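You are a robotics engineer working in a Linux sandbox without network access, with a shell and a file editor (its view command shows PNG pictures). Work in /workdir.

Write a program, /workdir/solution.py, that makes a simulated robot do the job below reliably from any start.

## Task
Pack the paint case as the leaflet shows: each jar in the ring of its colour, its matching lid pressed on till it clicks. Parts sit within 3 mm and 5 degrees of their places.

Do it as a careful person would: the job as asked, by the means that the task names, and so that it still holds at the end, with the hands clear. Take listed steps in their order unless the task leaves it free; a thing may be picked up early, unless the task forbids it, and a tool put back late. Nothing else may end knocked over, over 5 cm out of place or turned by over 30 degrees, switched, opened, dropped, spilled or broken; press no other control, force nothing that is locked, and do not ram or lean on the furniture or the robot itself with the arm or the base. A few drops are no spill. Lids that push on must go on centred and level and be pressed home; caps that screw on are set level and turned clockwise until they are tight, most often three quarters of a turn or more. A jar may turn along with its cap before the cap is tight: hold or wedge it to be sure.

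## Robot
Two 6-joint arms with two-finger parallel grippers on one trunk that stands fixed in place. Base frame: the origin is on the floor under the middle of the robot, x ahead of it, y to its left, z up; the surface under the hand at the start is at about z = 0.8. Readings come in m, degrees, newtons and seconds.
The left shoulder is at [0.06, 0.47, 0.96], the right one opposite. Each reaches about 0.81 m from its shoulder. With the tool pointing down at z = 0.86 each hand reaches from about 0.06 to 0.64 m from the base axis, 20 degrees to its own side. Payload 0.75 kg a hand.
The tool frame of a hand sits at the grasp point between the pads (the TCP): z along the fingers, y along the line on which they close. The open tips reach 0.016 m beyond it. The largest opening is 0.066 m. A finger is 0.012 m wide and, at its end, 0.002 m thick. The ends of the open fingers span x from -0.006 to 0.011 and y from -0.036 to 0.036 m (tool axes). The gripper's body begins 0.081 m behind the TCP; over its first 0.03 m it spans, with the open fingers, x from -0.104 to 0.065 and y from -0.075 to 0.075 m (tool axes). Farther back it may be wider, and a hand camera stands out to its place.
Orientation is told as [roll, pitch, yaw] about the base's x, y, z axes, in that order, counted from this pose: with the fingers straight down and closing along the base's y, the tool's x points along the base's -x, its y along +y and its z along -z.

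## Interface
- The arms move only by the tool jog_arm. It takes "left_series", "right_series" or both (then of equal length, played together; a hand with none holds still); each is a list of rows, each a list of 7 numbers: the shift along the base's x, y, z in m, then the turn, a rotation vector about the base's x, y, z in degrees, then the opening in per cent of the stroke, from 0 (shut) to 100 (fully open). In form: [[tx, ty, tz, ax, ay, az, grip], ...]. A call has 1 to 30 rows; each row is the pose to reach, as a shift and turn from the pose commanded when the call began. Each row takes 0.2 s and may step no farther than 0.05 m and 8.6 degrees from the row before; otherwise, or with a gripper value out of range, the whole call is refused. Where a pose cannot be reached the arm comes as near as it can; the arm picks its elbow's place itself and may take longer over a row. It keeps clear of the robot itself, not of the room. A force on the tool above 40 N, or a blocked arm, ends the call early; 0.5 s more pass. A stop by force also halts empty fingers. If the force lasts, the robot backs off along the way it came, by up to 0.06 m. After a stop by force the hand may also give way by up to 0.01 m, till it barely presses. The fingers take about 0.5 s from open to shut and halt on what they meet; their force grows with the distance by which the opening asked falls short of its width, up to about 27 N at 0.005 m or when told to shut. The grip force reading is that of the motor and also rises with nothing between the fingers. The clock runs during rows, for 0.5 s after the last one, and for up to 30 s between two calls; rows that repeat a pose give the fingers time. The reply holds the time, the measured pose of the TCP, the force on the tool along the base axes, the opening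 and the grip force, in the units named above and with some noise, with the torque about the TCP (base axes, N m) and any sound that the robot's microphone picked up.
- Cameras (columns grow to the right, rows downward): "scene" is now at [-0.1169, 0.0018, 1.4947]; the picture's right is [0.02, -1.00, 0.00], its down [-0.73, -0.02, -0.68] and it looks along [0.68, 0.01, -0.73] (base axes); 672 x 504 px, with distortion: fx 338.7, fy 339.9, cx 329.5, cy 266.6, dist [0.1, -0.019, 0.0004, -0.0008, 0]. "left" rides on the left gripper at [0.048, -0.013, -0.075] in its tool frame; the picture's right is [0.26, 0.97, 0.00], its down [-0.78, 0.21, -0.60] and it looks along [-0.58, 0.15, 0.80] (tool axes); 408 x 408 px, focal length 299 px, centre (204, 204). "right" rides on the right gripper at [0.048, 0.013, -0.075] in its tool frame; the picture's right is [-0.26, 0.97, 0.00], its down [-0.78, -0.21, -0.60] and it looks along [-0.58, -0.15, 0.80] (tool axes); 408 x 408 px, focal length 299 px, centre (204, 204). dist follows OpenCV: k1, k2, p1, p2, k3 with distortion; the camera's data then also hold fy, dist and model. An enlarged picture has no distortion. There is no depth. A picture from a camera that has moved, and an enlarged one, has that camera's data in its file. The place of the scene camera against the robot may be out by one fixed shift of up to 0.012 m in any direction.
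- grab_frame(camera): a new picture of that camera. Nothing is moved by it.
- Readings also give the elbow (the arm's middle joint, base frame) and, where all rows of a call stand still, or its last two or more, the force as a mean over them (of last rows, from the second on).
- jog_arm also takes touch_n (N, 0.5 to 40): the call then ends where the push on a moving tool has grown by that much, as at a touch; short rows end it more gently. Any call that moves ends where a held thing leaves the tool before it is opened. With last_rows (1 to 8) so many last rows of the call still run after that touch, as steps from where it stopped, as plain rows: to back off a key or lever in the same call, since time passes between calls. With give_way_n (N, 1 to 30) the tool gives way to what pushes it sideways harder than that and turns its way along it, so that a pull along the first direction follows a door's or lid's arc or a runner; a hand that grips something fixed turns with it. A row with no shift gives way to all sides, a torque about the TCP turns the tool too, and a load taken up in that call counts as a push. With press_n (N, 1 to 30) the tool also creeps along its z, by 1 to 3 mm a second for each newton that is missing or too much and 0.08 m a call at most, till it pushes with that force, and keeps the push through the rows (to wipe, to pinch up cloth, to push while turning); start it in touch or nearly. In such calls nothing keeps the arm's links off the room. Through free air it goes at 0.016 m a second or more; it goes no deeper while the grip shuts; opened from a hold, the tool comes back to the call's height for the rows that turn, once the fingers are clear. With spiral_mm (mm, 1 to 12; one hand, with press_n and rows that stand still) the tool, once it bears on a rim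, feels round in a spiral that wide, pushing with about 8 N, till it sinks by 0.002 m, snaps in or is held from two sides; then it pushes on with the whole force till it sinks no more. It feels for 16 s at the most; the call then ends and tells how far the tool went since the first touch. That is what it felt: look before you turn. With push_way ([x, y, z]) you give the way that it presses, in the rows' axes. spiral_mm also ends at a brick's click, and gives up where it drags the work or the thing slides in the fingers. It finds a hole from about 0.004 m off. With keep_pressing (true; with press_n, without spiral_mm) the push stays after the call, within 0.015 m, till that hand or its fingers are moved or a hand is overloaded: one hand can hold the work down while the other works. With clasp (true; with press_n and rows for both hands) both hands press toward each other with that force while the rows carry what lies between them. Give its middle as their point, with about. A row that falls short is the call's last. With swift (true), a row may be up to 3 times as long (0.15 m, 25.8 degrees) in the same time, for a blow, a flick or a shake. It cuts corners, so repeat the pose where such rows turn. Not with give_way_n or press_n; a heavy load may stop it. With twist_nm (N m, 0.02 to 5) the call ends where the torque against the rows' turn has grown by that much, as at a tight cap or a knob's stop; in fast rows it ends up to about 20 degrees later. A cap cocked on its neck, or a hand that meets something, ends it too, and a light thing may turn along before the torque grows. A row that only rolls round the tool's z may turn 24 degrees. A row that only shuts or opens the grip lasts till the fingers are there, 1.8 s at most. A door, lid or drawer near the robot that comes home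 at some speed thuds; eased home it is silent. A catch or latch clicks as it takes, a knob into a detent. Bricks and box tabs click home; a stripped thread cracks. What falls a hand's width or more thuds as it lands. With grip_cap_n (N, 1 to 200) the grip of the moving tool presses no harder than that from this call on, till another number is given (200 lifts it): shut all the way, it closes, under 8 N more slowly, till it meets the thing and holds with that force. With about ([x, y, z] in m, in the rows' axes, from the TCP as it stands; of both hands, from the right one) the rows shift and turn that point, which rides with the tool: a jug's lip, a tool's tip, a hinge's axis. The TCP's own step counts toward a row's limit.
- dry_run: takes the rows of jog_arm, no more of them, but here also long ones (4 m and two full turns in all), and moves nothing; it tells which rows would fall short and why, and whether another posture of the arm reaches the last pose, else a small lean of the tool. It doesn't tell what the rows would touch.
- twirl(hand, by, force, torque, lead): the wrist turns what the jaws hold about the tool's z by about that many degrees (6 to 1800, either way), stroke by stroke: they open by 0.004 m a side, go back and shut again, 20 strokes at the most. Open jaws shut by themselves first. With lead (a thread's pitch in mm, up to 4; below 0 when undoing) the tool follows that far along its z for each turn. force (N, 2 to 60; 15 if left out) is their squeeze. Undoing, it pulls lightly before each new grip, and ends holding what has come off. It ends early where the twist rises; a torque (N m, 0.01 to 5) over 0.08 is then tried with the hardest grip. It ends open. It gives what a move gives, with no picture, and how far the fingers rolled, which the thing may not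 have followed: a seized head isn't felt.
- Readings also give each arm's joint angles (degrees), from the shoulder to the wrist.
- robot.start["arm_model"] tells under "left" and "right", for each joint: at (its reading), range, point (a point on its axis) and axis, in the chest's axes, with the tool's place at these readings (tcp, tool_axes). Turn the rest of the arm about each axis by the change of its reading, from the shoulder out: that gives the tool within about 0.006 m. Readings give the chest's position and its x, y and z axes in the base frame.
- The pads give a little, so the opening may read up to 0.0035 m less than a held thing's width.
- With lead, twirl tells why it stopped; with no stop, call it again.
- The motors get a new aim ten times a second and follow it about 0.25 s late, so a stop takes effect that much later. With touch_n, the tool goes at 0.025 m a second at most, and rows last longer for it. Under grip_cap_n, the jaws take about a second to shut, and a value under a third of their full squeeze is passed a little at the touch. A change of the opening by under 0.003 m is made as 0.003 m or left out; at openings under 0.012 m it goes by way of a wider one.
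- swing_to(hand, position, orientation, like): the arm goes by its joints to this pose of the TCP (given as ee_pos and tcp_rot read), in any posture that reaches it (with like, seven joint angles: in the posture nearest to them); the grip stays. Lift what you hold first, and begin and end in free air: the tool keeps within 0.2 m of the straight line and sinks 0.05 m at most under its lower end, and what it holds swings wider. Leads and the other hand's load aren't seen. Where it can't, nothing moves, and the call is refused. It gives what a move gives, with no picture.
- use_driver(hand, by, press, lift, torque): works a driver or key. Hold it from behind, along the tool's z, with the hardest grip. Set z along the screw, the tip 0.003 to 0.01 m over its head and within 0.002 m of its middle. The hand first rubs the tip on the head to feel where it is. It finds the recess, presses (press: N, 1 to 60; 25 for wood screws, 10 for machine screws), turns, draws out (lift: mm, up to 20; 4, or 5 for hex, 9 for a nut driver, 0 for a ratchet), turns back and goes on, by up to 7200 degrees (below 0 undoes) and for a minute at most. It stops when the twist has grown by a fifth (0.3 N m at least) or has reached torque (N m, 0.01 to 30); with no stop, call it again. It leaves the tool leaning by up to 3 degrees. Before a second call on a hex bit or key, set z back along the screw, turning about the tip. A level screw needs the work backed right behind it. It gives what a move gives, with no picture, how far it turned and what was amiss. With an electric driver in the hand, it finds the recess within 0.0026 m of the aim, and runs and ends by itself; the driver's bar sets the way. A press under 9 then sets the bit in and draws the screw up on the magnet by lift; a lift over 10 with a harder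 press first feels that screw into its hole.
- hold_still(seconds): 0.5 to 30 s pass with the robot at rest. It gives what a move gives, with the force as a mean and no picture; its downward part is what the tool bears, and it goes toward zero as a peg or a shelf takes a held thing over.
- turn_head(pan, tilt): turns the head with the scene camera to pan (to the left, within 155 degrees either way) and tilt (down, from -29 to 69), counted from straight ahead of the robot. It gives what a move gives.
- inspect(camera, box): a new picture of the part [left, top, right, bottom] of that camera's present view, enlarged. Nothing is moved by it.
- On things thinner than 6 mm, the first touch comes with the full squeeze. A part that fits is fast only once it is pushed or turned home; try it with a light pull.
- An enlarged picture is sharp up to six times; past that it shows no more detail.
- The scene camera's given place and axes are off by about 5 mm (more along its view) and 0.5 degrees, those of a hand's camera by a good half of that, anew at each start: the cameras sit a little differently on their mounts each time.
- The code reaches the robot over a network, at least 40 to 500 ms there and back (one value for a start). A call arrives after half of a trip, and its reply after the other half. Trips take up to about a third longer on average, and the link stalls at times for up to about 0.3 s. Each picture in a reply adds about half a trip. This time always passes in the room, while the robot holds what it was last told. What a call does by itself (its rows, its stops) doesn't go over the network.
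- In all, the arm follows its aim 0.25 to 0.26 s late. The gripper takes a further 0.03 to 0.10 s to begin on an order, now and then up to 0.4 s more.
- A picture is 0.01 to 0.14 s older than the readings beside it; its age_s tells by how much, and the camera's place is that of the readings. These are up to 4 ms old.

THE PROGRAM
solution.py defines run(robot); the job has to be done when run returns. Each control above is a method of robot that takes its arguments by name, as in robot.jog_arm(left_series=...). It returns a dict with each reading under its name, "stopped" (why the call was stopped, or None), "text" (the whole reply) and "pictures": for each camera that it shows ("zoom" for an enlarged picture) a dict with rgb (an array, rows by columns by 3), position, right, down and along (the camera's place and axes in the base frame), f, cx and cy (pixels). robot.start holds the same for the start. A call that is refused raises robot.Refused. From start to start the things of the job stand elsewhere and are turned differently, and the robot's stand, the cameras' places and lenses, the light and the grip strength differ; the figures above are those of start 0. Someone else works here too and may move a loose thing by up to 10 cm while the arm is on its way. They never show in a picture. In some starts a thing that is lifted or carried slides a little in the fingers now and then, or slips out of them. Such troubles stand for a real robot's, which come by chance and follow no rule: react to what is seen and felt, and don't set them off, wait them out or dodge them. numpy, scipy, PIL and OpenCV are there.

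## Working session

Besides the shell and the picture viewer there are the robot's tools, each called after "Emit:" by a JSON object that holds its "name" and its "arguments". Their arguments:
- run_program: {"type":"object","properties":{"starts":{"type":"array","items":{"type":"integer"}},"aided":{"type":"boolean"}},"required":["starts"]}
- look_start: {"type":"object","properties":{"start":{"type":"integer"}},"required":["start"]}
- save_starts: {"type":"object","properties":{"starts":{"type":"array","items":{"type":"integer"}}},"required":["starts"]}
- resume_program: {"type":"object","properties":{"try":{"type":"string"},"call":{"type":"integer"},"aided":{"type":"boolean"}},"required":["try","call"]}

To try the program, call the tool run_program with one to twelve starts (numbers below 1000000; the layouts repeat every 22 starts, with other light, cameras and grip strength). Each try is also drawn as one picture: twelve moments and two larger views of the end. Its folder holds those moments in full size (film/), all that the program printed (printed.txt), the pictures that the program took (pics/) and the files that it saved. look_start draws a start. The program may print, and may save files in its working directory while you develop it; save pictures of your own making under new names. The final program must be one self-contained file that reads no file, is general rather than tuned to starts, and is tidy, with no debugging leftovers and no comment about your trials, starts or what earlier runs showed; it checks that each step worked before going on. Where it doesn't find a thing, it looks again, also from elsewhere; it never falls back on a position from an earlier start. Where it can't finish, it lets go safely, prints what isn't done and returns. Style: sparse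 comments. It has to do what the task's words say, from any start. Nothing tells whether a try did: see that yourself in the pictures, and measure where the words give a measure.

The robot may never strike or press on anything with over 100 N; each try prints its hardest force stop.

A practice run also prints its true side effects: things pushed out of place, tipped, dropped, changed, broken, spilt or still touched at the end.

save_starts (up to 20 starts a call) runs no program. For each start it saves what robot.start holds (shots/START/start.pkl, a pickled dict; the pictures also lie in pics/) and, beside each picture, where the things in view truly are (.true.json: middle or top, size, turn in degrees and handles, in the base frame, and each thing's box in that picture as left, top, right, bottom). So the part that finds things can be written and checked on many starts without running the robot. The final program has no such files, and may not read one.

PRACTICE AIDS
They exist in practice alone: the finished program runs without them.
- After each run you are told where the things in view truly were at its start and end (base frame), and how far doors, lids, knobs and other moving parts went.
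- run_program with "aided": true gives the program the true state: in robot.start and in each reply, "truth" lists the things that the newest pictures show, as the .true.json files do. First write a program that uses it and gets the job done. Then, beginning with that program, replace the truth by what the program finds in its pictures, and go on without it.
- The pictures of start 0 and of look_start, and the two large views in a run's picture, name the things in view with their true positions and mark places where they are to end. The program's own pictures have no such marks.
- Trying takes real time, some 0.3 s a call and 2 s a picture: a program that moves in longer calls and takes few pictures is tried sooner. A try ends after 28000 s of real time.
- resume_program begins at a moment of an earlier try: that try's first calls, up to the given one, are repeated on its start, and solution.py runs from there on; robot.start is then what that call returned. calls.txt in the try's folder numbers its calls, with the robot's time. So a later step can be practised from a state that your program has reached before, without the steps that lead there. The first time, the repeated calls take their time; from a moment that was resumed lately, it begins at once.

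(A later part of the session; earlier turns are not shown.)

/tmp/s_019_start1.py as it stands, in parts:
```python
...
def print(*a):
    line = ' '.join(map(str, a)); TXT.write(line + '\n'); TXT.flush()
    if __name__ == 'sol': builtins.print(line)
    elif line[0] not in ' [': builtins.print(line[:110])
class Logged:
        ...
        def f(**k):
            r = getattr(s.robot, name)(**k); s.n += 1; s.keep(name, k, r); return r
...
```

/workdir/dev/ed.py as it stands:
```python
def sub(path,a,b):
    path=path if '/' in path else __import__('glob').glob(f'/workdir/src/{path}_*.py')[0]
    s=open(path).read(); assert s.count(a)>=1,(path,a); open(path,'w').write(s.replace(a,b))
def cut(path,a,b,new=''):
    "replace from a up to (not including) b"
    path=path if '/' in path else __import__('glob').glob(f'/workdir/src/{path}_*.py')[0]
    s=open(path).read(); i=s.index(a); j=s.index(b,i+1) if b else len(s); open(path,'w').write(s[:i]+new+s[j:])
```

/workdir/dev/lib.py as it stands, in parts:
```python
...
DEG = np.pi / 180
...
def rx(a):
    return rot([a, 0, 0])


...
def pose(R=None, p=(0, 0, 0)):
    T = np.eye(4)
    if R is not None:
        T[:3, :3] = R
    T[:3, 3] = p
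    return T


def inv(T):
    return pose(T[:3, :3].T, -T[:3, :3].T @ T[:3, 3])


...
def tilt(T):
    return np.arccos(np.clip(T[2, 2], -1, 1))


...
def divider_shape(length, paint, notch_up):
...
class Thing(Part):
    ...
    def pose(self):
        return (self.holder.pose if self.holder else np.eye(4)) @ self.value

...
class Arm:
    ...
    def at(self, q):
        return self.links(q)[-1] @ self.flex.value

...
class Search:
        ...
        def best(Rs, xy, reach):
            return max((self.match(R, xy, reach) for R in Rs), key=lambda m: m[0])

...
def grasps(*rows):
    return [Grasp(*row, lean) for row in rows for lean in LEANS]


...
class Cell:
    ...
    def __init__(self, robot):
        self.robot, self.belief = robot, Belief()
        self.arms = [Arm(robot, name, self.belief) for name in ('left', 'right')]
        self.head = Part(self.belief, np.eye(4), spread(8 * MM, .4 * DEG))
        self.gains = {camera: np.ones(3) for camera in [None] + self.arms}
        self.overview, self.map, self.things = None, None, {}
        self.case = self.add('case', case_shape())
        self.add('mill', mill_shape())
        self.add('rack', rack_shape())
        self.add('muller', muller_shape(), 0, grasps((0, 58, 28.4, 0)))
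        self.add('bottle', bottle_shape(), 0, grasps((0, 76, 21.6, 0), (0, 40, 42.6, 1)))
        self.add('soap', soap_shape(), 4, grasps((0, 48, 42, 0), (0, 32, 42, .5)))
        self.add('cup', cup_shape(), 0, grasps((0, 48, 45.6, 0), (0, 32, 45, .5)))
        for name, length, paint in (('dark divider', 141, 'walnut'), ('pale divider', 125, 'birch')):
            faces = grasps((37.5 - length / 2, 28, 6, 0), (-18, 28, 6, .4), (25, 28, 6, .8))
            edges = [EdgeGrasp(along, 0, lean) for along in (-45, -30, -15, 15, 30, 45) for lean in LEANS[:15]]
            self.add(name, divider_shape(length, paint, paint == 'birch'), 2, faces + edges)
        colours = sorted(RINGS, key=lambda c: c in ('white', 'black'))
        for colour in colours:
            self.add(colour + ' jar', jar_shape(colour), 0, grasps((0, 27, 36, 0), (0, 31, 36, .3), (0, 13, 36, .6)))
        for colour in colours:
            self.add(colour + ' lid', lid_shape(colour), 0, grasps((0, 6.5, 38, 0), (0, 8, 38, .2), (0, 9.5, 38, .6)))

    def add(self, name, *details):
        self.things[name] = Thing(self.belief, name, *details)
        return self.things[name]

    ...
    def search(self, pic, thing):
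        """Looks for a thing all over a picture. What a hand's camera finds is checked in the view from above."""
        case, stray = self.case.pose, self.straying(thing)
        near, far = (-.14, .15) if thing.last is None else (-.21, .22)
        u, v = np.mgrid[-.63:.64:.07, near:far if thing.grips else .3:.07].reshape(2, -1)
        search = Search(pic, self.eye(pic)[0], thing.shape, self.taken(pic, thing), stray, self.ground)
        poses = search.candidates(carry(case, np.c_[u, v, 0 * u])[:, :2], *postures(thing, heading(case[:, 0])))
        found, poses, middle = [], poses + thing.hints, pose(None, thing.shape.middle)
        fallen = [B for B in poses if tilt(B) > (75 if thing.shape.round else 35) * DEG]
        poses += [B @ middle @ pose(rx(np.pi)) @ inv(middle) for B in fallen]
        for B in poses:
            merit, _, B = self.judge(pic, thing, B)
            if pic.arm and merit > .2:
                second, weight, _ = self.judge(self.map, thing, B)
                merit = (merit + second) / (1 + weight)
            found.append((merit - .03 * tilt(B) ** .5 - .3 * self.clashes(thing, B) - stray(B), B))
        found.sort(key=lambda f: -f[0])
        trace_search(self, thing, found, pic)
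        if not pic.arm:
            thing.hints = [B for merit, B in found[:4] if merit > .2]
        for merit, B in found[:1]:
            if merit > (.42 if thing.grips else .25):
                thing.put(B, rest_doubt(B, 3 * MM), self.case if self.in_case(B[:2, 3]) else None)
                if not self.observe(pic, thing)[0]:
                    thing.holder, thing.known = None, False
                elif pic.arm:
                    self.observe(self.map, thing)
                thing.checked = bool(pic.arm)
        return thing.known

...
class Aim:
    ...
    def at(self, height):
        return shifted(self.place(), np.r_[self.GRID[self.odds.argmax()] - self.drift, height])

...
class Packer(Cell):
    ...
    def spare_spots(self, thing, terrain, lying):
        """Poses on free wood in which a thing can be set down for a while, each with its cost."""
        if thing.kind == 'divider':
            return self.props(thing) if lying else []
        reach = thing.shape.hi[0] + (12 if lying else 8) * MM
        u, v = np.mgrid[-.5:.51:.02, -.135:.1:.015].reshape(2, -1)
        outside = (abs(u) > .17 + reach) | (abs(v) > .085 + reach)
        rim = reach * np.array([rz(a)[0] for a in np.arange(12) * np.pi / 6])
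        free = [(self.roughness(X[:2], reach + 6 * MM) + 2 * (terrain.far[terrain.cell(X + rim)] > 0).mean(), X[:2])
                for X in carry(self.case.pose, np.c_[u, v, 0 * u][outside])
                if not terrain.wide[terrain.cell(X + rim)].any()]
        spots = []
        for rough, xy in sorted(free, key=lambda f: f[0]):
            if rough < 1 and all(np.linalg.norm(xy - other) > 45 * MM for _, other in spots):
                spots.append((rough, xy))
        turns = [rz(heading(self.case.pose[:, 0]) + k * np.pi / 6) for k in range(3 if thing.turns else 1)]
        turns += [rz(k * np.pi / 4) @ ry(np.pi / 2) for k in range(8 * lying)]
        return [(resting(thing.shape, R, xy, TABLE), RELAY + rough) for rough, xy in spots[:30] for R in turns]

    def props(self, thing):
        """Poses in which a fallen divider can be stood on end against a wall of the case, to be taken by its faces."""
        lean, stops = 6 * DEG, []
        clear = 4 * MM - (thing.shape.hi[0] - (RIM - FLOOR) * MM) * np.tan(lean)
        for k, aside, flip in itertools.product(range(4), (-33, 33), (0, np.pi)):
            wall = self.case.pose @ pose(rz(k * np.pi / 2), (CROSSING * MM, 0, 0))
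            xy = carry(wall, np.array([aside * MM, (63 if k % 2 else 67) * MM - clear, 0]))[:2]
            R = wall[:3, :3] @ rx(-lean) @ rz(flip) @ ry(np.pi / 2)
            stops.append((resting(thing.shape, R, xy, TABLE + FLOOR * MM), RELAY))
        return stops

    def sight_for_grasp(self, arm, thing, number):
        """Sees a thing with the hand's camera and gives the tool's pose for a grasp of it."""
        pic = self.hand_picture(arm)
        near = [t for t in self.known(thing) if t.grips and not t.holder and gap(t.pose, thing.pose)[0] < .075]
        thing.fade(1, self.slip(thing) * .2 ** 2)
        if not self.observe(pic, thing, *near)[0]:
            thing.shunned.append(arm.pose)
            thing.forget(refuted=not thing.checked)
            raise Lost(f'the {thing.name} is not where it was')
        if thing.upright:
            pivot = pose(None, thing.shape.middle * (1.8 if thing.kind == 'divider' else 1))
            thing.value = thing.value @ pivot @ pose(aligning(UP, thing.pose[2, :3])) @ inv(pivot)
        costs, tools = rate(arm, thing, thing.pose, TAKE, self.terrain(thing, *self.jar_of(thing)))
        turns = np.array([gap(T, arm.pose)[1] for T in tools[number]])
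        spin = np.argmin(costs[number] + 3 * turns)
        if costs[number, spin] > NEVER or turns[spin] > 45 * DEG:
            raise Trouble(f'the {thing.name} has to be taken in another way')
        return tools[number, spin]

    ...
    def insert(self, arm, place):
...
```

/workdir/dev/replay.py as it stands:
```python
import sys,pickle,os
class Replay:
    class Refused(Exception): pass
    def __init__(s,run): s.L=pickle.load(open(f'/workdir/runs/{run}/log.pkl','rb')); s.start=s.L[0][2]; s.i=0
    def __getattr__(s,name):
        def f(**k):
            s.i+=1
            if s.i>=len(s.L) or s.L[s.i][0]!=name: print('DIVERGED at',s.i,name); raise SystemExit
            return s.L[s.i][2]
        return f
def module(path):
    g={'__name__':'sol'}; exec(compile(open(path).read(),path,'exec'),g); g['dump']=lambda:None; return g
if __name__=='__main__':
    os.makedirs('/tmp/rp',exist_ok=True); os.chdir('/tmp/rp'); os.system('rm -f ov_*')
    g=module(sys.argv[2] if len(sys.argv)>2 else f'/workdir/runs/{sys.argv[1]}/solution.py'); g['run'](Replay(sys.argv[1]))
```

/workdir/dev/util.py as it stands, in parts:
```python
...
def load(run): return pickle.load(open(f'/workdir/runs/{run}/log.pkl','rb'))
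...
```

```bash
cd /workdir && cat src/d_vision.py; cat dev/at.py
```

```text
# ---------------------------------------------------------------- pictures

def camera_pose(shot):
    U, _, V = np.linalg.svd(np.array([shot['right'], shot['down'], shot['along']], float).T)
    return pose(U @ V, shot['position'])


def sample(image, uv):
    uv = (uv - .5).astype(np.float32)
    flat = uv.reshape(-1, 1, 2) if uv.ndim == 2 else uv
    out = cv2.remap(image, flat, None, cv2.INTER_LINEAR, borderMode=cv2.BORDER_REPLICATE)
    return out[:, 0] if uv.ndim == 2 else out


def developed(rgb, gain):
    """Balanced colours from 0 to about 1. Where warm colours are burnt out, the red that was lost is made good."""
    rgb = (rgb / 255).astype(np.float32)
    red, green, blue = np.moveaxis(rgb, -1, 0)
    red += .35 * np.maximum(green - blue, 0) * ramp(red, .94, .99) * ramp(green, .75, .95)
    return rgb * (gain + (gain.max() - gain) * ramp(rgb.min(2, keepdims=True), .85, .98)).astype(np.float32)


def stitch(shots, gain):
    """Joins pictures of one camera at one scale and one exposure; gives the whole, its focal length and centre."""
    f = float(np.median([s['f'] for s in shots]))
    boxes = np.array([(np.r_[0, 0, s['rgb'].shape[1::-1]] - 2 * [s['cx'], s['cy']]) * f / s['f'] for s in shots])
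    corner = boxes[:, :2].min(0)
    size = tuple(round(v) for v in boxes[:, 2:].max(0) - corner)
    whole, filled = np.zeros(size[::-1] + (3,), np.float32), np.zeros(size[::-1], bool)
    middles = (boxes[:, :2] + boxes[:, 2:]) / 2 - corner
    for i in np.argsort(np.linalg.norm(middles - np.array(size) / 2, axis=1)):
        s, k = shots[i], f / shots[i]['f']
        M = np.c_[np.eye(2) * k, (.5 - np.array([s['cx'], s['cy']])) * k - corner - .5]
        tile = cv2.warpAffine(developed(s['rgb'], gain), M, size)
        area = cv2.warpAffine(np.ones(s['rgb'].shape[:2], np.float32), M, size) > .999
        shared = area & filled
        if shared.sum() > 200:
            tile *= whole[shared].mean() / tile[shared].mean()
        whole[area & ~filled] = tile[area & ~filled]
        filled |= area
    return whole, f, -corner


class Picture:
    """An undistorted picture, made of one shot or more; arm is the arm that carries its camera, if any."""

    def __init__(self, shots, gain, arm=None):
        self.shots, self.arm = shots, arm
        rgb, self.f, self.centre = stitch(shots, gain)
        self.rgb = cv2.GaussianBlur(rgb, (0, 0), .8)
        self.size = np.array(self.rgb.shape[1::-1])
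        self.hsv = cv2.cvtColor(self.rgb, cv2.COLOR_RGB2HSV)
        light = np.sqrt(self.rgb + .03)
        self.dx = cv2.Sobel(light, cv2.CV_32F, 1, 0, scale=1 / 8)
        self.dy = cv2.Sobel(light, cv2.CV_32F, 0, 1, scale=1 / 8)

    def project(self, X):
        return X[..., :2] / np.maximum(X[..., 2:], 1e-3) * self.f + self.centre

    def ray(self, uv):
        d = (np.asarray(uv) - self.centre) / self.f
        return unit(np.concatenate([d, np.ones(d.shape[:-1] + (1,))], -1))

    def holds(self, uv, margin=3):
        return ((uv > margin) & (uv < self.size - margin)).all(-1)

    def colour(self, uv):
        ij = np.clip(uv.astype(int), 0, self.size - 1)
        return self.hsv[ij[..., 1], ij[..., 0]]

    def ridges(self):
        """At half size, how much the picture shows an edge across each of eight directions."""
        maps = []
        for a in np.arange(8) * np.pi / 8:
            c, s = float(np.cos(a)), float(np.sin(a))
            g, askew = ((self.dx * c + self.dy * s) ** 2).sum(2), ((self.dy * c - self.dx * s) ** 2).sum(2)
            m = cv2.dilate(g / (g + .018 ** 2) * (askew < .2 * g), np.ones((3, 3), np.uint8))[::2, ::2]
            maps.append(cv2.GaussianBlur(m, (0, 0), 1.2) - cv2.GaussianBlur(m, (0, 0), 8))
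        return maps

    def blend(self, uv):
        return cv2.cvtColor(sample(self.rgb, uv), cv2.COLOR_RGB2HSV)


class Sight:
    """A shape as one picture should show it. Poses are in the camera's frame."""

    def __init__(self, pic, shape, up, screens=()):
        self.pic, self.shape, self.up, self.screens = pic, shape, up, screens

    def seen(self, T, P):
        X = carry(T, P)
        ok = (X[:, 2] > .02) & self.pic.holds(self.pic.project(X))
        ok[ok] = ~self.shape.hides(P[ok], inv(T)[:3, 3], .4 * MM)
        for shape, S, slack in self.screens:
            back = inv(S)
            ok[ok] = ~shape.hides(carry(back, X[ok]), back[:3, 3], slack)
        return ok

    def outline(self, T, most=500):
        """The edge samples in view, their pixels, and their outward normals in the picture."""
        E = self.shape.edges(inv(T)[:3, 3])
        E = E[self.seen(T, E[:, :3])]
        uv = self.pic.project(carry(T, E[:, :3]))
        along, inward = (self.pic.project(carry(T, E[:, :3] + E[:, k:k + 3] * 1e-4)) - uv for k in (3, 6))
        normal = unit(along[:, ::-1] * [1, -1])
        normal *= np.where((normal * inward).sum(1) > 0, -1, 1)[:, None]
        scale = np.linalg.norm(along, axis=1) * self.shape.pitch / 1e-4
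        E[:, 11] *= np.minimum(scale / 2.5, 1)
        keep = slice(None) if len(E) <= most else np.linspace(0, len(E) - 1, most).astype(int)
        return E[keep], uv[keep], normal[keep]

    def skin(self, T, most=600):
        S = self.shape.patches
        facing = (S[:, 3:6] * unit(inv(T)[:3, 3] - S[:, :3])).sum(1)
        keep = np.flatnonzero(facing > .15)[:most]
        S, facing = S[keep], facing[keep]
        ok = self.seen(T, S[:, :3])
        return self.pic.project(carry(T, S[ok, :3])), S[ok, 6].astype(int), S[ok, 7] * facing[ok]

    def jacobian(self, T, P, normal):
        X = carry(T, P)
        row = np.c_[normal, -(normal * X[:, :2]).sum(1) / X[:, 2]] * self.pic.f / X[:, 2:] @ T[:3, :3]
        return np.c_[row, np.cross(P, row)]

    def candidates(self, T, E, uv, normal, reach):
        """The likeliest edges along each normal: their offsets in pixels and their merit."""
        pic = self.pic
        t = np.arange(-np.ceil(reach) - 1, np.ceil(reach) + 1.1, .5)
        across, along = normal[:, None], normal[:, None, ::-1] * [1, -1]
        pts = uv[:, None] + across * t[:, None]
        dx, dy = (sum(sample(g, pts + along * k) for k in (-1.2, 0, 1.2)) / 3 for g in (pic.dx, pic.dy))
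        slope = dx * across[..., :1] + dy * across[..., 1:]
        g = np.linalg.norm(slope, axis=2)
        askew = np.linalg.norm(dx * along[..., :1] + dy * along[..., 1:], axis=2)
        inside, outside = E[:, 9:10].astype(int), E[:, 10:11].astype(int)
        within, beyond = pic.blend(pts - across * 1.8), pic.blend(pts + across * 1.8)
        fits = np.maximum(likeness(within, inside), likeness(pic.blend(pts - across * 3.5), inside) * .8)
        merit = g ** 2 / (g ** 2 + .012 ** 2) * ramp(askew / (g + 1e-6), .9, .35) * (.3 + .7 * fits)
        merit *= np.where(outside == OUTSIDE, 1 - .3 * likeness(beyond, inside), .3 + .7 * likeness(beyond, outside))
        # Of two faces of one paint, the one that looks upward is the brighter.
        step = (E[:, 12:15] @ T[:3, :3].T @ self.up)[:, None]
        merit *= np.where((inside == outside) & (abs(step) > .4) & (slope.sum(2) * step > 0), .15, 1)
        merit *= .5 + .5 * g / (cv2.dilate(g.astype(np.float32), np.ones((1, 13), np.uint8)) + 1e-6)
        a, b, c = g[:, :-2], g[:, 1:-1], g[:, 2:]
        merit = (merit * pic.holds(pts, 2))[:, 1:-1] * ((b > a) & (b >= c))
        where = t[1:-1] + .25 * (a - c) / np.minimum(a - 2 * b + c, -1e-9)
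        best = np.argsort(-merit, axis=1)[:, :2 + int(reach / 4)]
        merit = np.take_along_axis(merit, best, 1)
        return np.take_along_axis(where, best, 1) * (merit > 0), merit

    def doubt(self, T, cov):
        """How many pixels the shape may lie from where it is expected."""
        P = np.repeat(self.shape.cloud[::40], 2, 0)
        P = P[self.pic.holds(self.pic.project(carry(T, P)), -60) & (carry(T, P)[:, 2] > .02)]
        J = self.jacobian(T, P, np.tile(np.eye(2), (len(P) // 2, 1)))
        return np.sqrt(np.percentile(np.einsum('ni,ij,nj->n', J, cov, J), 80)) if len(P) else 0.0

    def hunt(self, T0, cov):
        """A rough twist of T0 that lays the shape on its colours."""
        rng, pic, S = np.random.default_rng(0), self.pic, self.shape.patches
        S = S[(S[:, 3:6] * unit(inv(T0)[:3, 3] - S[:, :3])).sum(1) > .2][:300]
        paints, index = np.unique(S[:, 6].astype(int), return_inverse=True)
        maps = [likeness(pic.hsv[::2, ::2], paint) for paint in paints]
        maps = [m - np.sqrt(m.mean()) * .5 for m in maps]
        root, doubt = np.linalg.cholesky(cov).T, self.doubt(T0, cov)
        steps = rng.standard_normal((3000, 6)) @ root * 1.3
        for scale in (.4, .25, .15, .08, .04, 0):
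            blurred = np.array([cv2.GaussianBlur(m, (0, 0), .7 + doubt * scale / 3) for m in maps])
            uv = pic.project(carry(T0, S[:, :3] + steps[:, None, :3] + np.cross(steps[:, None, 3:], S[:, :3])))
            ij = np.clip(uv.astype(int), 0, pic.size - 1) // 2
            score = (blurred[index, ij[..., 1], ij[..., 0]] * pic.holds(uv)) @ S[:, 7] / S[:, 7].sum()
            score -= .001 * ((steps @ np.linalg.inv(root)) ** 2).sum(1)
            best = steps[np.argsort(-score)[:20]]
            steps = np.repeat(best, 40, 0) + rng.standard_normal((800, 6)) @ root * scale
        return best[0]

    def fit(self, T0, cov, start=None, widest=22):
        """The twist of T0 that best lays the shape on the picture, its information, and the share confirmed."""
        prior = np.linalg.inv(cov)
        d = np.zeros(6) if start is None else start
        for stage in range(4):
            T = T0 @ twist(d)
            E, uv, normal = self.outline(T, 500 if stage else 260)
            if len(E) < 15:
                return d, np.zeros((6, 6)), 0.0
            J, weight = self.jacobian(T, E[:, :3], normal), E[:, 11]
            doubt = np.sqrt(np.percentile(np.einsum('ni,ij,nj->n', J, cov, J), 80))
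            reach = np.clip(2.7 * doubt + 1, 3, widest) if stage == 0 else (4, 2.5, 2)[stage - 1]
            where, merit = self.candidates(T, E, uv, normal, reach)
            trust = min(1, 24 / weight.sum())
            steps = np.zeros((1, 6))

            def votes(sigma):
                return merit * np.exp(-.5 * ((where - (steps @ J.T)[..., None]) / sigma) ** 2)

            def worth(sigma):
                return (np.log(votes(sigma).sum(2) + .08) @ weight * trust
                        - .5 * np.einsum('ki,ij,kj->k', d + steps, prior, d + steps))

            sigmas = (1.2, .8, .6) if stage == 1 else (.7, .5, .5)
            if stage == 0:
                rng = np.random.default_rng(0)
                steps = rng.standard_normal((int(60 + 25 * reach), 6)) @ np.linalg.cholesky(cov).T
                steps *= np.linspace(0, 1.4, len(steps))[:, None] ** .5
                wide = max(1.2, reach / 5)
                steps = steps[np.argsort(-worth(wide))[:14]]
                sigmas = np.geomspace(wide, 1, 7)
            for sigma in sigmas:
                v = votes(sigma)
                v /= v.sum(2, keepdims=True) + .08
                w = weight * trust / sigma ** 2
                info = np.einsum('kn,ni,nj->kij', v.sum(2) * w, J, J, optimize=True)
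                steps = np.linalg.solve(info + prior, (((v * where).sum(2) * w) @ J - d @ prior)[..., None])[..., 0]
            best = int(np.argmax(worth(sigmas[-1])))
            d = untwist(twist(d) @ twist(steps[best]))
        blur = np.hypot(.25, .12 * MM * self.pic.f / np.linalg.norm(T[:3, 3]))
        share = np.minimum(votes(.9)[0].sum(1) / .5, 1) @ weight / weight.sum()
        return d, info[0] * (.5 / blur) ** 2 * .6, float(share)

    def locate(self, T, cov, far=12):
        """Like fit; if the shape may be more than far pixels off, it is also sought by its colours."""
        doubt = self.doubt(T, cov)
        fits = [self.fit(T, cov)] + ([self.fit(T, cov, self.hunt(T, cov))] if doubt > far else [])
        if doubt > 3:
            fits = [self.fit(T, cov, d, widest=4) for d, _, _ in fits]
        return max(fits, key=lambda f: f[2] * self.painted(T @ twist(f[0])) ** .5)

    def spilt(self, T):
        """The share of the outline beyond which the shape's colour goes on."""
        E, uv, normal = self.outline(T)
        outer = (E[:, 10] == OUTSIDE) & (E[:, 9] != PAINT['any'])
        return likeness(self.pic.colour(uv + 6 * normal), E[:, 9].astype(int)) @ outer / (outer.sum() + 1e-9)

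    def reversed(self, T):
        """How much a vessel seems to lie end for end: a mouth has shade in it, and a bottom is evenly lit."""
        facing = unit(inv(T)[:3, 3] - self.shape.middle)[2]
        disc = np.mgrid[-1:1:15j, -1:1:15j].reshape(2, -1).T
        disc = disc[np.hypot(*disc.T) <= 1] * self.shape.hi[0] * .72
        uv = self.pic.project(carry(T, np.c_[disc, np.full(len(disc), self.shape.hi[2] * (facing > 0))]))
        dark, bright = np.percentile(self.pic.colour(uv)[:, 2], [8, 92])
        even = ramp(dark / (bright + 1e-6), .55, .8)
        return ramp(abs(facing), .1, .3) * (even if facing > 0 else 1 - even)

    def painted(self, T):
        """The share of the skin in view that has its colour."""
        uv, paint, weight = self.skin(T)
        return float(likeness(self.pic.colour(uv), paint) @ weight / (weight.sum() + 1e-9))
"""replay a run with its own program up to call N and give the packer:  g,P=at(run,N)"""
import sys,os,pickle
from replay import Replay,module
class Stop(BaseException): pass
def at(run,n,src=None,quiet=True,save=0):
    os.makedirs('/tmp/rp',exist_ok=True); os.chdir('/tmp/rp')
    g=module(src or f'/workdir/runs/{run}/solution.py'); g['SAVE'][0]=save
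    if quiet: g['print']=lambda *a:None
    R=Replay(run); box={}
    class Cut(Replay):
        def __init__(s): s.__dict__.update(R.__dict__)
        def __getattr__(s,name):
            f=Replay.__getattr__(s,name)
            def h(**k):
                if s.i>=n: raise Stop
                return f(**k)
            return h
    init=g['Packer'].__init__
    def new(s,robot): box['P']=s; init(s,robot)
    g['Packer'].__init__=new
    try: g['run'](Cut())
    except Stop: pass
    return g,box['P']
```

```bash
cd /workdir && cat > /tmp/q2.py <<'E'
import pickle,sys,numpy as np,cv2
tiles=[]
for run,lo,hi in (('025_start6',40,66),('025_start21',38,63),('025_start18',90,115)):
    L=pickle.load(open(f'/workdir/runs/{run}/log.pkl','rb'))
    row=[]
    hand=None; best=None
    for i in range(lo,hi):
        n,k,r=L[i]
        if n=='grab_frame' and k['camera']!='scene': hand=(i,list(r['pictures'].values())[0]['rgb'])
        if n=='inspect':
            p=r['pictures']['zoom']; t=[t for t in r['truth'] if ('pale' if run!='025_start18' else 'dark') in t['name']]
            if t:
                X=np.array(t[0]['centre'])-p['position']; u=p['f']*(X@p['right'])/(X@p['along'])+p['cx']; v=p['f']*(X@p['down'])/(X@p['along'])+p['cy']
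                d=np.hypot(u-336,v-252)
                if best is None or d<best[0]: best=(d,i,p['rgb'])
    print(run,best[1],hand[0])
    tiles.append(np.vstack([cv2.resize(best[2],(560,420)),cv2.resize(hand[1],(560,560))]))
cv2.imwrite('/tmp/m.jpg',np.hstack(tiles)[...,::-1])
E
python3 /tmp/q2.py
```

```text
025_start6 52 56
025_start21 49 53
025_start18 100 105
```

View /tmp/m.jpg

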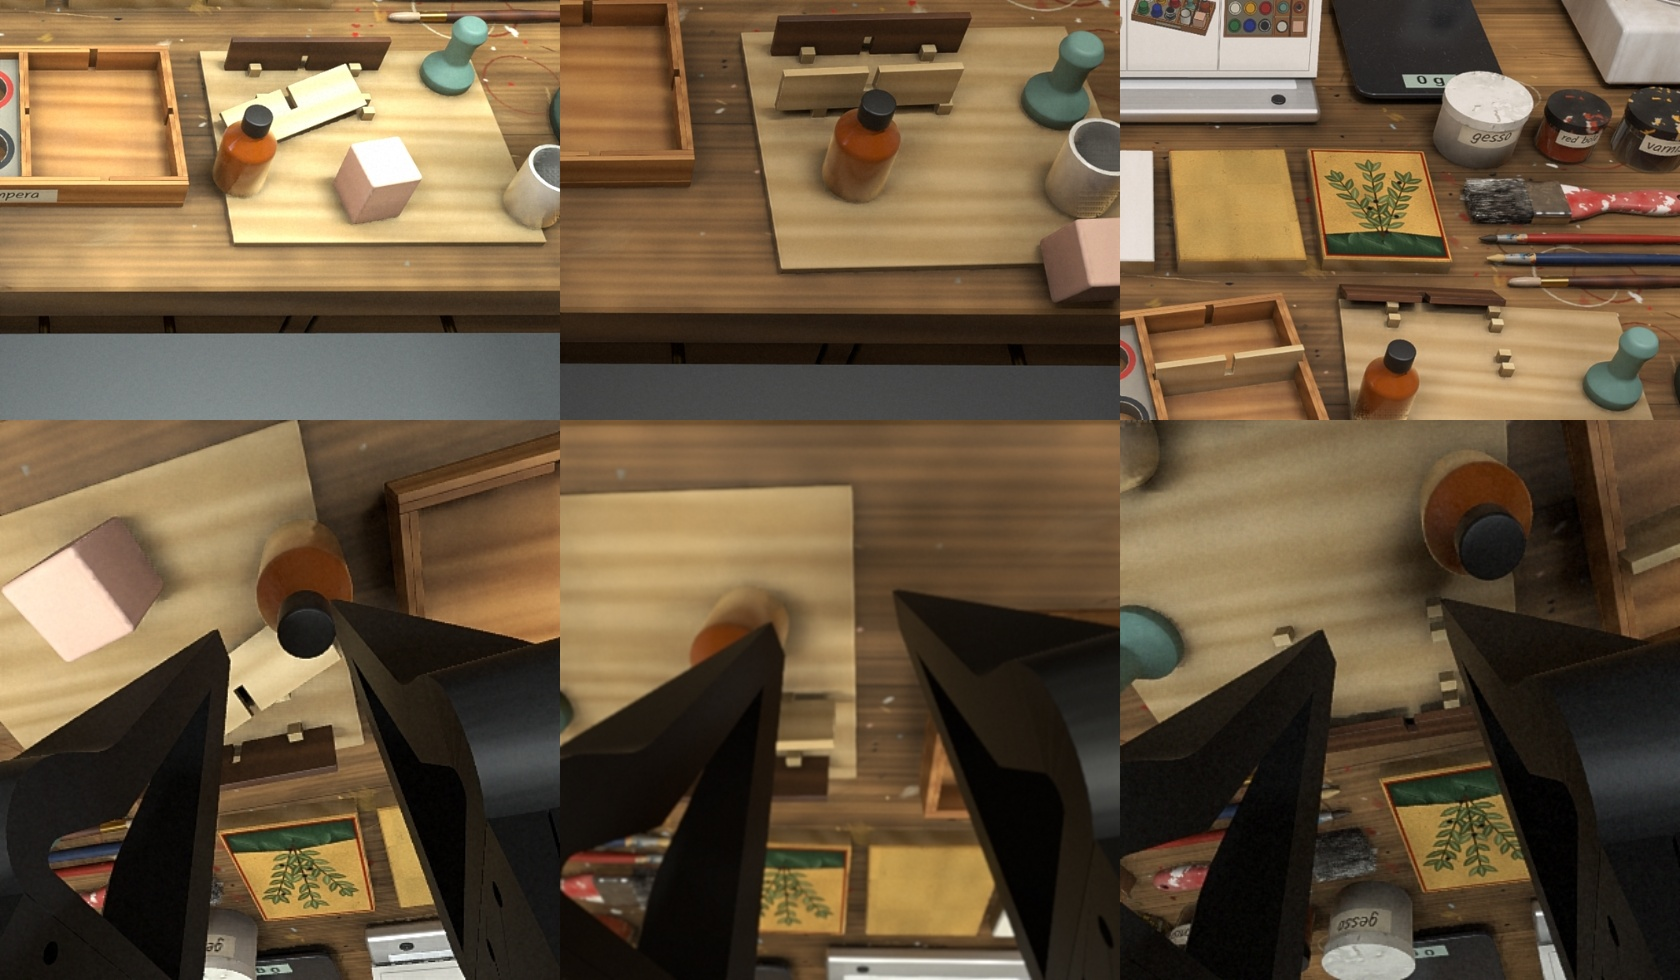

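```bash
cd /workdir && cp -r src /tmp/src_025 && cat src/e_belief.py | sed -n 58,95p; cat dev/ed.py; cat dev/tb.py; cat dev/td.py | head -50
```

```text
        return T, J


class Thing(Part):
    """A loose thing. Its pose is kept relative to its holder: a hand, the case, or nothing."""

    def __init__(self, belief, name, shape, turns=0, grips=()):
        super().__init__(belief, None, np.zeros((6, 6)))
        self.name, self.shape, self.grips, self.turns = name, shape, grips, turns
        self.kind = name.split()[-1] if ' ' in name else 'tool' if grips else name
        self.value, self.holder, self.known = np.eye(4), None, False
        self.checked, self.handled, self.fast = False, False, False
        self.last, self.hints, self.refuted, self.shunned = None, [], [], []

    def frame(self):
        return self.after(self.holder.frame() if self.holder else self.belief.origin())

    @property
    def pose(self):
        return (self.holder.pose if self.holder else np.eye(4)) @ self.value

    @property
    def upright(self):
        return tilt(self.pose) < (15 if self.kind == 'divider' else 6) * DEG

    def put(self, T, cov, holder=None):
        self.holder, self.known = holder, True
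        self.reset(inv(holder.pose) @ T if holder else T, cov)

    def forget(self, refuted=False):
        self.last, self.hints, self.holder, self.known = self.pose[:2, 3], [], None, False
        if refuted:
            self.refuted.append(self.last)
def sub(path,a,b):
    path=path if '/' in path else __import__('glob').glob(f'/workdir/src/{path}_*.py')[0]
    s=open(path).read(); assert s.count(a)>=1,(path,a); open(path,'w').write(s.replace(a,b))
def cut(path,a,b,new=''):
    "replace from a up to (not including) b"
    path=path if '/' in path else __import__('glob').glob(f'/workdir/src/{path}_*.py')[0]
    s=open(path).read(); i=s.index(a); j=s.index(b,i+1) if b else len(s); open(path,'w').write(s[:i]+new+s[j:])
"""tb.py RUN lo hi name : belief against truth at each picture (case frame, from goal)"""
import sys; from at import *
run,lo,hi,name=sys.argv[1],int(sys.argv[2]),int(sys.argv[3]),sys.argv[4].replace('_',' ')
import at as A
m=A.module
def mod(src):
    g=m(src); old=g['Cell'].observe
    def obs(s,pic,*th):
        v=old(s,pic,*th); R=s.robot; t=s.things[name]
        if lo<=R.n<=hi and t in th and name in R.truth:
            G=g['inv'](s.case.pose)@s.goal(t); E=g['inv'](s.case.pose)@t.pose
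            print(R.n,pic.arm.name if pic.arm else 'scene',v,'belief',((g['carry'](E,t.shape.middle)-g['carry'](G,t.shape.middle))*1e3).round(1),(E[:2,2]/g['DEG']).round(1),g['true_off'](s,t))
        return v
    g['Cell'].observe=obs; return g
A.module=mod
A.at(run,hi+1,save=len(sys.argv)>5)
"""offline detector test: td.py RUN...   (uses the first panorama of a run; caches it)"""
import sys,time,lib,os
from util import *
class Fake:
    def __init__(s,L): s.start=L[0][2]
def ts(cell,thing,found,pic): thing.found=sorted([(round(float(m),2),round(tilt(B)/DEG),tuple((B[:2,3]*1e3).round().astype(int).tolist())) for m,B in found],reverse=True)
lib.trace=lambda *a:None; lib.trace_search=ts
def head(run):
    f=f'/workdir/dev/pan/{run}.pkl'
    if not os.path.exists(f):
        os.makedirs('/workdir/dev/pan',exist_ok=True); L=load(run); k=[i for i,l in enumerate(L) if l[0]=='inspect'][7]; pickle.dump(L[:k+1],open(f,'wb'))
    return pickle.load(open(f,'rb'))
def setup(run):
    L=head(run); TR=truth(L); cell=Cell(Fake(L)); Z=zooms(L)
    for n,k,r in L[:4]:
        for a in cell.arms:
            if n!='grab_frame': a.read(r)
    cell.overview=L[4][2]['pictures']['scene']; cell.head.value=camera_pose(cell.overview); pic=cell.picture(Z[:8]); cell.find_case(pic); pic=cell.balance(pic)
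    return cell,pic,TR
def test(run,verbose=0):
    cell,pic,TR=setup(run); t=time.time(); cell.take_stock(pic)
    off=cell.case.pose[:3,3]-[*TR['case']['centre'][:2],.8]; out=[]
    for n,th in cell.things.items():
        if n=='case': continue
        f=getattr(th,'found',[]); other=[x for x in f if np.hypot(*(np.array(x[2])-f[0][2]))>25][:1]
        if not th.known: out.append(f'MISSING {n} {f[:3]}'); continue
        bad=th.grips and bool(f[0][0]<.5 or (other and other[0][0]>f[0][0]-.12)); s=''
        if n in TR:
            e=(carry(th.pose,th.shape.middle)-off-TR[n]['centre'])*1e3; s=f'{e.round()} tilt {tilt(th.pose)/DEG:.0f}/{TR[n]["tilt"]}'
            if np.linalg.norm(e)>16 or abs(tilt(th.pose)/DEG-TR[n]['tilt'])>6: bad=True; s='WRONG '+s
        if bad or verbose: out.append(f'{n} {s} {f[0]} {other}')
    print(run+f' {time.time()-t:.0f}s',*out,sep='\n   ',flush=True)
    im=overlay(pic,[(Sight(pic,t.shape,UP),inv(cell.head.value)@t.pose) for t in cell.known()],1,20); cv2.imwrite(f'/tmp/d_{run.split("start")[1]}.jpg',im[...,::-1])
    return cell,pic
if __name__=='__main__':
    for r in sys.argv[1:]: test(r if '_' in r else '009_start'+r)
```

```bash
cd /workdir && cp /tmp/src_024/g_find.py /tmp/src_024/h_plan.py src/ && python3 - <<'E'
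import sys; sys.path.insert(0,'/workdir/dev')
from ed import *
cut('i',"            faces = grasps((37.5","        colours = sorted","""            self.add(name, divider_shape(length, paint, paint == 'birch'), 2,
                     grasps((37.5 - length / 2, 28, 6, 0), (-18, 28, 6, .4), (25, 28, 6, .8)))
""")
cut('i',"        fallen = [B for B in poses if","        for B in poses:\n            merit","""        poses += [B @ middle @ pose(rx(np.pi)) @ inv(middle) for B in poses if thing.shape.round and tilt(B) > 75 * DEG]
""")
sub('j',"return self.props(thing) if lying else []","return []")
cut('j',"    def props(self","    def sight_for_grasp")
E
./build.sh && cd dev && cat > /tmp/q3.py <<'E'
import sys; sys.path.insert(0,'/workdir/dev')
from at import *
import lib,numpy as np
for run,N,name in (('025_start21',50,'pale divider'),('025_start6',53,'pale divider'),('025_start18',102,'dark divider')):
    g,P=at(run,N)
    t=P.things[name]; t.known=False; t.hints=[]
    g['postures']=lib.postures; g['Search']=lib.Search
    g['trace_search']=lambda c,th,f,p: print(run,th.name,[(round(float(m),2),round(lib.tilt(B)/lib.DEG),(B[:3,3]*1e3).round().tolist()) for m,B in f[:4]])
    print(P.search(P.map,t))
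E
python3 /tmp/q3.py
```

```text
025_start21 pale divider [(0.88, 0, [402.0, -238.0, 805.0]), (0.86, 1, [406.0, -241.0, 800.0]), (0.48, 1, [401.0, -206.0, 804.0]), (0.44, 0, [403.0, -305.0, 804.0])]
True
025_start6 pale divider [(0.71, 0, [415.0, -282.0, 804.0]), (0.7, 1, [418.0, -284.0, 800.0]), (0.43, 0, [413.0, -215.0, 806.0]), (0.43, 1, [415.0, -244.0, 803.0])]
True
025_start18 dark divider [(0.69, 4, [482.0, -298.0, 799.0]), (0.69, 4, [477.0, -295.0, 804.0]), (0.69, 4, [477.0, -295.0, 804.0]), (0.61, 1, [472.0, -293.0, 806.0])]
True
```

```bash
cd /workdir && cat src/a_geom.py src/b_shapes.py; sed -n 1,58p src/e_belief.py
```

```text
"""Packs the paint case: two dividers, four tools, six jars and their lids."""
import copy
import functools
import itertools

import cv2
import numpy as np
from scipy.spatial import ConvexHull

MM = 1e-3
DEG = np.pi / 180
TABLE = 0.8
BOARD = 8 * MM
UP = np.array([0.0, 0.0, 1.0])


class Trouble(Exception):
    """A step did not work; the hands are in a state from which it can be tried again."""


# ---------------------------------------------------------------- poses

def unit(v):
    return v / (np.linalg.norm(v, axis=-1, keepdims=True) + 1e-12)


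def rot(v):
    return cv2.Rodrigues(np.asarray(v, float))[0]


def rotvec(R):
    v = np.array([R[2, 1] - R[1, 2], R[0, 2] - R[2, 0], R[1, 0] - R[0, 1]]) / 2
    sine, cosine = np.linalg.norm(v), (np.trace(R) - 1) / 2
    if sine < 1e-6:
        return v if cosine > 0 else cv2.Rodrigues(np.ascontiguousarray(R))[0].ravel()
    return v * np.arctan2(sine, cosine) / sine


def rx(a):
    return rot([a, 0, 0])


def ry(a):
    return rot([0, a, 0])


def rz(a):
    return rot([0, 0, a])


def pose(R=None, p=(0, 0, 0)):
    T = np.eye(4)
    if R is not None:
        T[:3, :3] = R
    T[:3, 3] = p
    return T


def inv(T):
    return pose(T[:3, :3].T, -T[:3, :3].T @ T[:3, 3])


def carry(T, X):
    return X @ T[:3, :3].T + T[:3, 3]


def twist(d):
    return pose(rot(d[3:]), d[:3])


def untwist(T):
    return np.r_[T[:3, 3], rotvec(T[:3, :3])]


def adjoint(T):
    A = np.zeros((6, 6))
    A[:3, :3] = A[3:, 3:] = T[:3, :3]
    A[:3, 3:] = np.cross(np.eye(3), T[:3, 3]) @ T[:3, :3]
    return A


def shifted(T, d):
    T = T.copy()
    T[..., :3, 3] += d
    return T


def raised(T, dz):
    return shifted(T, UP * dz)


def between(A, B, s):
    turn = rotvec(B[:3, :3] @ A[:3, :3].T)
    return pose(rot(turn * s) @ A[:3, :3], A[:3, 3] + (B[:3, 3] - A[:3, 3]) * s)


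def gap(A, B):
    return np.linalg.norm(A[:3, 3] - B[:3, 3]), np.linalg.norm(rotvec(A[:3, :3].T @ B[:3, :3]))


def aligning(a, b):
    """The smallest rotation that takes direction a to direction b."""
    axis = np.cross(a, b)
    return rot(unit(axis) * np.arctan2(np.linalg.norm(axis), a @ b))


def tilt(T):
    return np.arccos(np.clip(T[2, 2], -1, 1))


def heading(v):
    return np.arctan2(v[1], v[0])


def wrap(a):
    return (a + np.pi) % (2 * np.pi) - np.pi


def spread(shift, turn):
    return np.diag(np.r_[np.broadcast_to(shift, 3), np.broadcast_to(turn, 3)] ** 2)


def ramp(x, lo, hi):
    return np.clip((x - lo) / (hi - lo), 0, 1)


# ---------------------------------------------------------------- colours and shapes

# hue (middle and half width, degrees), saturation and value ranges
PAINTS = {
    'red': (2, 11, .45, 1.2, .14, 1.2), 'yellow': (44, 8, .58, 1.2, .22, 1.2),
    'lemon': (51, 13, .42, 1.2, .30, 1.2), 'green': (132, 28, .32, 1.2, .10, 1.2), 'blue': (229, 18, .30, 1.2, .12, 1.2),
    'white': (0, 200, -1, .20, .37, 1.2), 'black': (0, 200, -1, .48, -1, .32), 'jet': (0, 200, -1, .48, -1, .32),
    'neck': (0, 200, -1, .22, .26, 1.2), 'grey': (0, 200, -1, .24, .16, .80),
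    'teal': (145, 45, .14, .62, .12, 1.2), 'pink': (14, 14, .12, .48, .18, 1.2),
    'amber': (22, 7, .65, 1.2, .15, 1.2), 'walnut': (17, 13, .16, .76, .07, .40),
    'birch': (38, 6, .30, .62, .22, 1.2), 'beech': (28, 7, .46, .88, .13, 1.2),
    'china': (0, 200, -1, .34, .22, 1.2), 'pine': (160, 40, .15, .70, .04, .30),
    'wood': (34, 13, .22, .70, .30, 1.2), 'any': (0, 200, -1, 2, -1, 2),
}
PAINT = {name: i for i, name in enumerate(PAINTS)}
PAINT_TABLE = np.array(list(PAINTS.values()), np.float32)
OUTSIDE = -1
GREY = np.array([.57, .56, .52])


def likeness(hsv, paint):
    """How well colours fit a paint, from 0 to 1."""
    hue, width, s0, s1, v0, v1 = np.moveaxis(PAINT_TABLE[paint], -1, 0)
    h, s, v = np.moveaxis(hsv, -1, 0)
    off = np.abs((h - hue + 180) % 360 - 180)
    # In glare, a yellow lid turns pale and a black one grey.
    if np.any(glare := paint == PAINT['lemon']):
        s = s + .14 * glare * ramp(h, 42, 47)
    fits = (ramp(off, width + 5, width - 1) * ramp(s, s0 - .10, s0 + .02) * ramp(s, s1 + .10, s1 - .02)
            * ramp(v, v0 - .08, v0 + .02) * ramp(v, v1 + .10, v1 - .02))
    if np.any(glare := paint == PAINT['jet']):
        fits = np.maximum(fits, glare * ramp(s, .3, .2) * ramp(v, .72, .6) * np.where(abs(h - 210) < 50, .8, .4))
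    return fits


class Shape:
    """A rigid shape, held as samples of its edges and its skin and as solids that hide things."""

    def __init__(self, pitch=2 * MM, rounding=0.0):
        self.pitch, self.rounding = pitch, rounding
        self.creases, self.patches, self.cones, self.blocks, self.hulls, self.turned = [], [], [], [], [], []

    def add_edge(self, P, along, n1, n2, d1, d2, paint1, paint2, weight):
        cols = [np.broadcast_to(v, P.shape) for v in (P, along, n1, n2, d1, d2)]
        self.creases.append(np.hstack(cols + [np.tile([PAINT[paint1], PAINT[paint2], weight], (len(P), 1))]))

    def add_skin(self, P, normal, paint, weight=1):
        self.patches.append(np.hstack([P, np.broadcast_to(normal, P.shape),
                                       np.tile([PAINT[paint], weight], (len(P), 1))]))

    def steps(self, length, pitch=None):
        n = max(1, int(round(length / (pitch or self.pitch))))
        return ((np.arange(n) + .5) / n)[:, None]

    def line(self, a, b, n1, n2, paint1, paint2=None, weight=1, convex=True):
        a, b, n1, n2 = (np.array(v, float) for v in (a, b, n1, n2))
        a, b, side = a * MM, b * MM, -1 if convex else 1
        self.add_edge(a + (b - a) * self.steps(np.linalg.norm(b - a)), unit(b - a), n1, n2,
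                      side * unit(n2 - n1 * (n1 @ n2)), side * unit(n1 - n2 * (n1 @ n2)),
                      paint1, paint2 or paint1, weight)
        return self

    def block(self, lo, hi, paint=None, edges=False):
        lo, hi, E = np.array(lo, float), np.array(hi, float), np.eye(3)
        inset = self.rounding / MM
        self.blocks.append(((lo + .4 * inset) * MM, (hi - .4 * inset) * MM))
        for i, side in itertools.product(range(3), (0, 1)) if paint else ():
            j, k = (i + 1) % 3, (i + 2) % 3
            n, base = E[i] * (2 * side - 1), lo + E[i] * (hi - lo) * side
            U, V = np.meshgrid(*(self.steps((hi - lo)[m] * MM, 2.5 * self.pitch) for m in (j, k)))
            self.add_skin((base + (np.outer(U, E[j]) + np.outer(V, E[k])) * (hi - lo)) * MM, n, paint)
            for other in (0, 1) if edges else ():
                n2 = E[j] * (2 * other - 1)
                a = base + E[j] * (hi - lo) * other - (n + n2) * inset
                self.line(a + E[k] * inset, a + E[k] * (hi - lo - inset), n, n2, paint, weight=.3 if inset else 1)
        return self

    def lathe(self, profile, at=(0, 0), solid=True):
        """Profile rows: radius, height, paint and weight of the face that follows, weight of the crease."""
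        at = np.r_[at, 0] * MM
        pts = np.array([row[:2] for row in profile], float) * MM
        ways = unit(np.diff(pts, axis=0))
        for i, (r, z) in enumerate(pts[:-1]):
            paint, trust, crease = profile[i][2:]
            if r > 0 and i > 0:
                a = 2 * np.pi * self.steps(2 * np.pi * r)
                out = np.hstack([np.cos(a), np.sin(a), 0 * a])
                (r1, z1), (r2, z2) = ways[i - 1], ways[i]
                self.add_edge(at + out * r + UP * z, np.cross(UP, out), out * z1 - UP * r1, out * z2 - UP * r2,
                              -out * r1 - UP * z1, out * r2 + UP * z2, profile[i - 1][2], paint, crease)
            length = np.linalg.norm(pts[i + 1] - pts[i])
            rings = pts[i] + (pts[i + 1] - pts[i]) * self.steps(length, 2 * self.pitch)
            for radius, height in rings if paint != 'any' else ():
                a = 2 * np.pi * self.steps(2 * np.pi * radius, 2 * self.pitch)
                out = np.hstack([np.cos(a), np.sin(a), 0 * a])
                self.add_skin(at + out * radius + UP * height, out * ways[i, 1] - UP * ways[i, 0], paint,
                              trust * length / len(rings) / (2 * self.pitch))
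            if ways[i, 1] > .15 and solid:
                for radius, height in pts[i] + (pts[i + 1] - pts[i]) * self.steps(length):
                    self.cones.append([radius, height, ways[i, 1], -ways[i, 0], PAINT[paint], trust])
        if solid:
            rising = np.r_[True, np.diff(np.maximum.accumulate(pts[:, 1])) > 0]
            rising = rising | np.r_[rising[1:], False]
            self.turned = pts[rising][1:] + np.outer(np.arange(rising.sum() - 1), [0, 1e-7])
        return self

    def hull(self, corners):
        self.hulls.append(ConvexHull(np.array(corners) * MM).equations)
        return self

    def done(self):
        self.creases = np.vstack(self.creases)
        self.patches = np.random.default_rng(0).permutation(np.vstack(self.patches + [np.zeros((0, 8))]))
        self.cones = np.array(self.cones).reshape(-1, 6)
        self.cloud = np.vstack([self.creases[:, :3], self.patches[:, :3]])
        self.lo, self.hi = self.cloud.min(0), self.cloud.max(0)
        self.middle, self.radius = (self.lo + self.hi) / 2, np.linalg.norm(self.hi - self.lo) / 2
        self.round = len(self.turned) > 0
        self.paints = np.unique(self.patches[:, 6]).astype(int)
        return self

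    def edges(self, eye):
        """Rows of point, tangent, way inward, paint inside, paint outside, weight, step of the normal."""
        P, along, n1, n2, d1, d2 = np.split(self.creases[:, :18], 6, axis=1)
        p1, p2, weight = self.creases[:, 18:].T
        sight = unit(eye - P)
        c1, c2 = (n1 * sight).sum(1), (n2 * sight).sum(1)
        both = (c1 > 0) & (c2 > 0)
        first = np.where(both, c1 > c2, c1 > 0)[:, None]
        if self.rounding:
            P = P + self.rounding * unit(np.where(both[:, None], n1 + n2, n1 * abs(c2[:, None]) + n2 * abs(c1[:, None])))
        rows = np.column_stack([
            P, along, np.where(first, d1, d2), np.where(first[:, 0], p1, p2),
            np.where(both, np.where(first[:, 0], p2, p1), OUTSIDE), np.where(both, weight, 1),
            np.where(first, n1 - n2, n2 - n1) * both[:, None]])
        rows = rows[((c1 > 0) | (c2 > 0)) & (rows[:, 11] > 0)]
        r, z, nr, nz, paint, trust = self.cones.T
        cosine = (r - nz * (eye[2] - z) / nr) / (np.hypot(eye[0], eye[1]) + 1e-9)
        for side in (1, -1):
            a = heading(eye) + side * np.arccos(np.clip(cosine, -1, 1))
            out = np.c_[np.cos(a), np.sin(a), 0 * a]
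            rim = np.column_stack([out * r[:, None] + np.outer(z, UP), np.outer(nr, UP) - out * nz[:, None],
                                   -out * nr[:, None] - np.outer(nz, UP), paint, 0 * a + OUTSIDE, trust, 0 * out])
            rows = np.vstack([rows, rim[abs(cosine) < .98]])
        return rows

    def hides(self, X, eye, slack):
        """Whether the lines from the points X to the eye pass through the shape, grown by -slack."""
        ray = eye - X
        ray = np.where(abs(ray) < 1e-9, 1e-9, ray)

        def span(lo, hi):
            a, b = (lo + slack - X) / ray, (hi - slack - X) / ray
            return np.maximum(np.minimum(a, b).max(1), 0), np.minimum(np.maximum(a, b).min(1), 1)

        hidden = np.zeros(len(X), bool)
        for lo, hi in self.blocks:
            hidden |= np.less(*span(lo, hi))
        for planes in self.hulls:
            rate = ray @ planes[:, :3].T
            t = -(X @ planes[:, :3].T + planes[:, 3] + slack) / np.where(abs(rate) < 1e-12, 1e-12, rate)
            hidden |= np.where(rate < 0, t, 0).max(1).clip(0) < np.where(rate >= 0, t, 1).min(1)
        if self.round:
            t0, t1 = span(self.lo, self.hi)
            near = np.flatnonzero(t0 < t1)
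            t = t0[near, None] + (t1 - t0)[near, None] * np.linspace(0, 1, 24) ** 1.5
            Y = X[near, None] + ray[near, None] * t[..., None]
            limit = np.interp(Y[..., 2], self.turned[:, 1], self.turned[:, 0])
            hidden[near] |= (np.hypot(Y[..., 0], Y[..., 1]) < limit - slack).any(1)
        return hidden


# ---------------------------------------------------------------- what is believed

class Belief:
    """One Kalman filter over the errors of the cameras, the arms and the things, six numbers each."""
    SIZE = 6 * 32

    def __init__(self):
        self.P = np.zeros((self.SIZE, self.SIZE))
        self.parts = []

    def origin(self):
        return np.eye(4), np.zeros((6, self.SIZE))

    def relate(self, eye, body):
        """The pose of one frame in another, and how its twist depends on the errors."""
        H = adjoint(inv(body[0])) @ (body[1] - eye[1])
        return inv(eye[0]) @ body[0], H, H @ self.P @ H.T + 1e-12 * np.eye(6)

    def learn(self, H, S, d, info, floor):
        blur = np.linalg.inv(np.eye(6) + info @ floor)
        prior = np.linalg.inv(S)
        after = np.linalg.inv(prior + blur @ info)
        K = self.P @ H.T @ prior
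        change = K @ after @ blur @ (prior + info) @ d
        self.P -= K @ (S - after) @ K.T
        self.P = (self.P + self.P.T) / 2
        for part in self.parts:
            part.value = part.value @ twist(change[part.span])


class Part:
    """An uncertain pose within a belief. A frame is a pose with its Jacobian."""

    def __init__(self, belief, value, cov):
        self.belief, self.span = belief, slice(6 * len(belief.parts), 6 * len(belief.parts) + 6)
        belief.parts.append(self)
        self.value = None
        self.reset(value, cov)

    def fade(self, keep, cov):
        P = self.belief.P
        P[self.span] *= keep
        P[:, self.span] *= keep
        P[self.span, self.span] += cov

    def reset(self, value, cov):
        self.value = value
        self.fade(0, cov)

    def loosen(self, shift, turn):
        self.fade(1, spread(shift, turn))

    def after(self, frame):
        T, J = frame[0] @ self.value, frame[1].copy()
        J[:, self.span] += adjoint(T)
        return T, J
```

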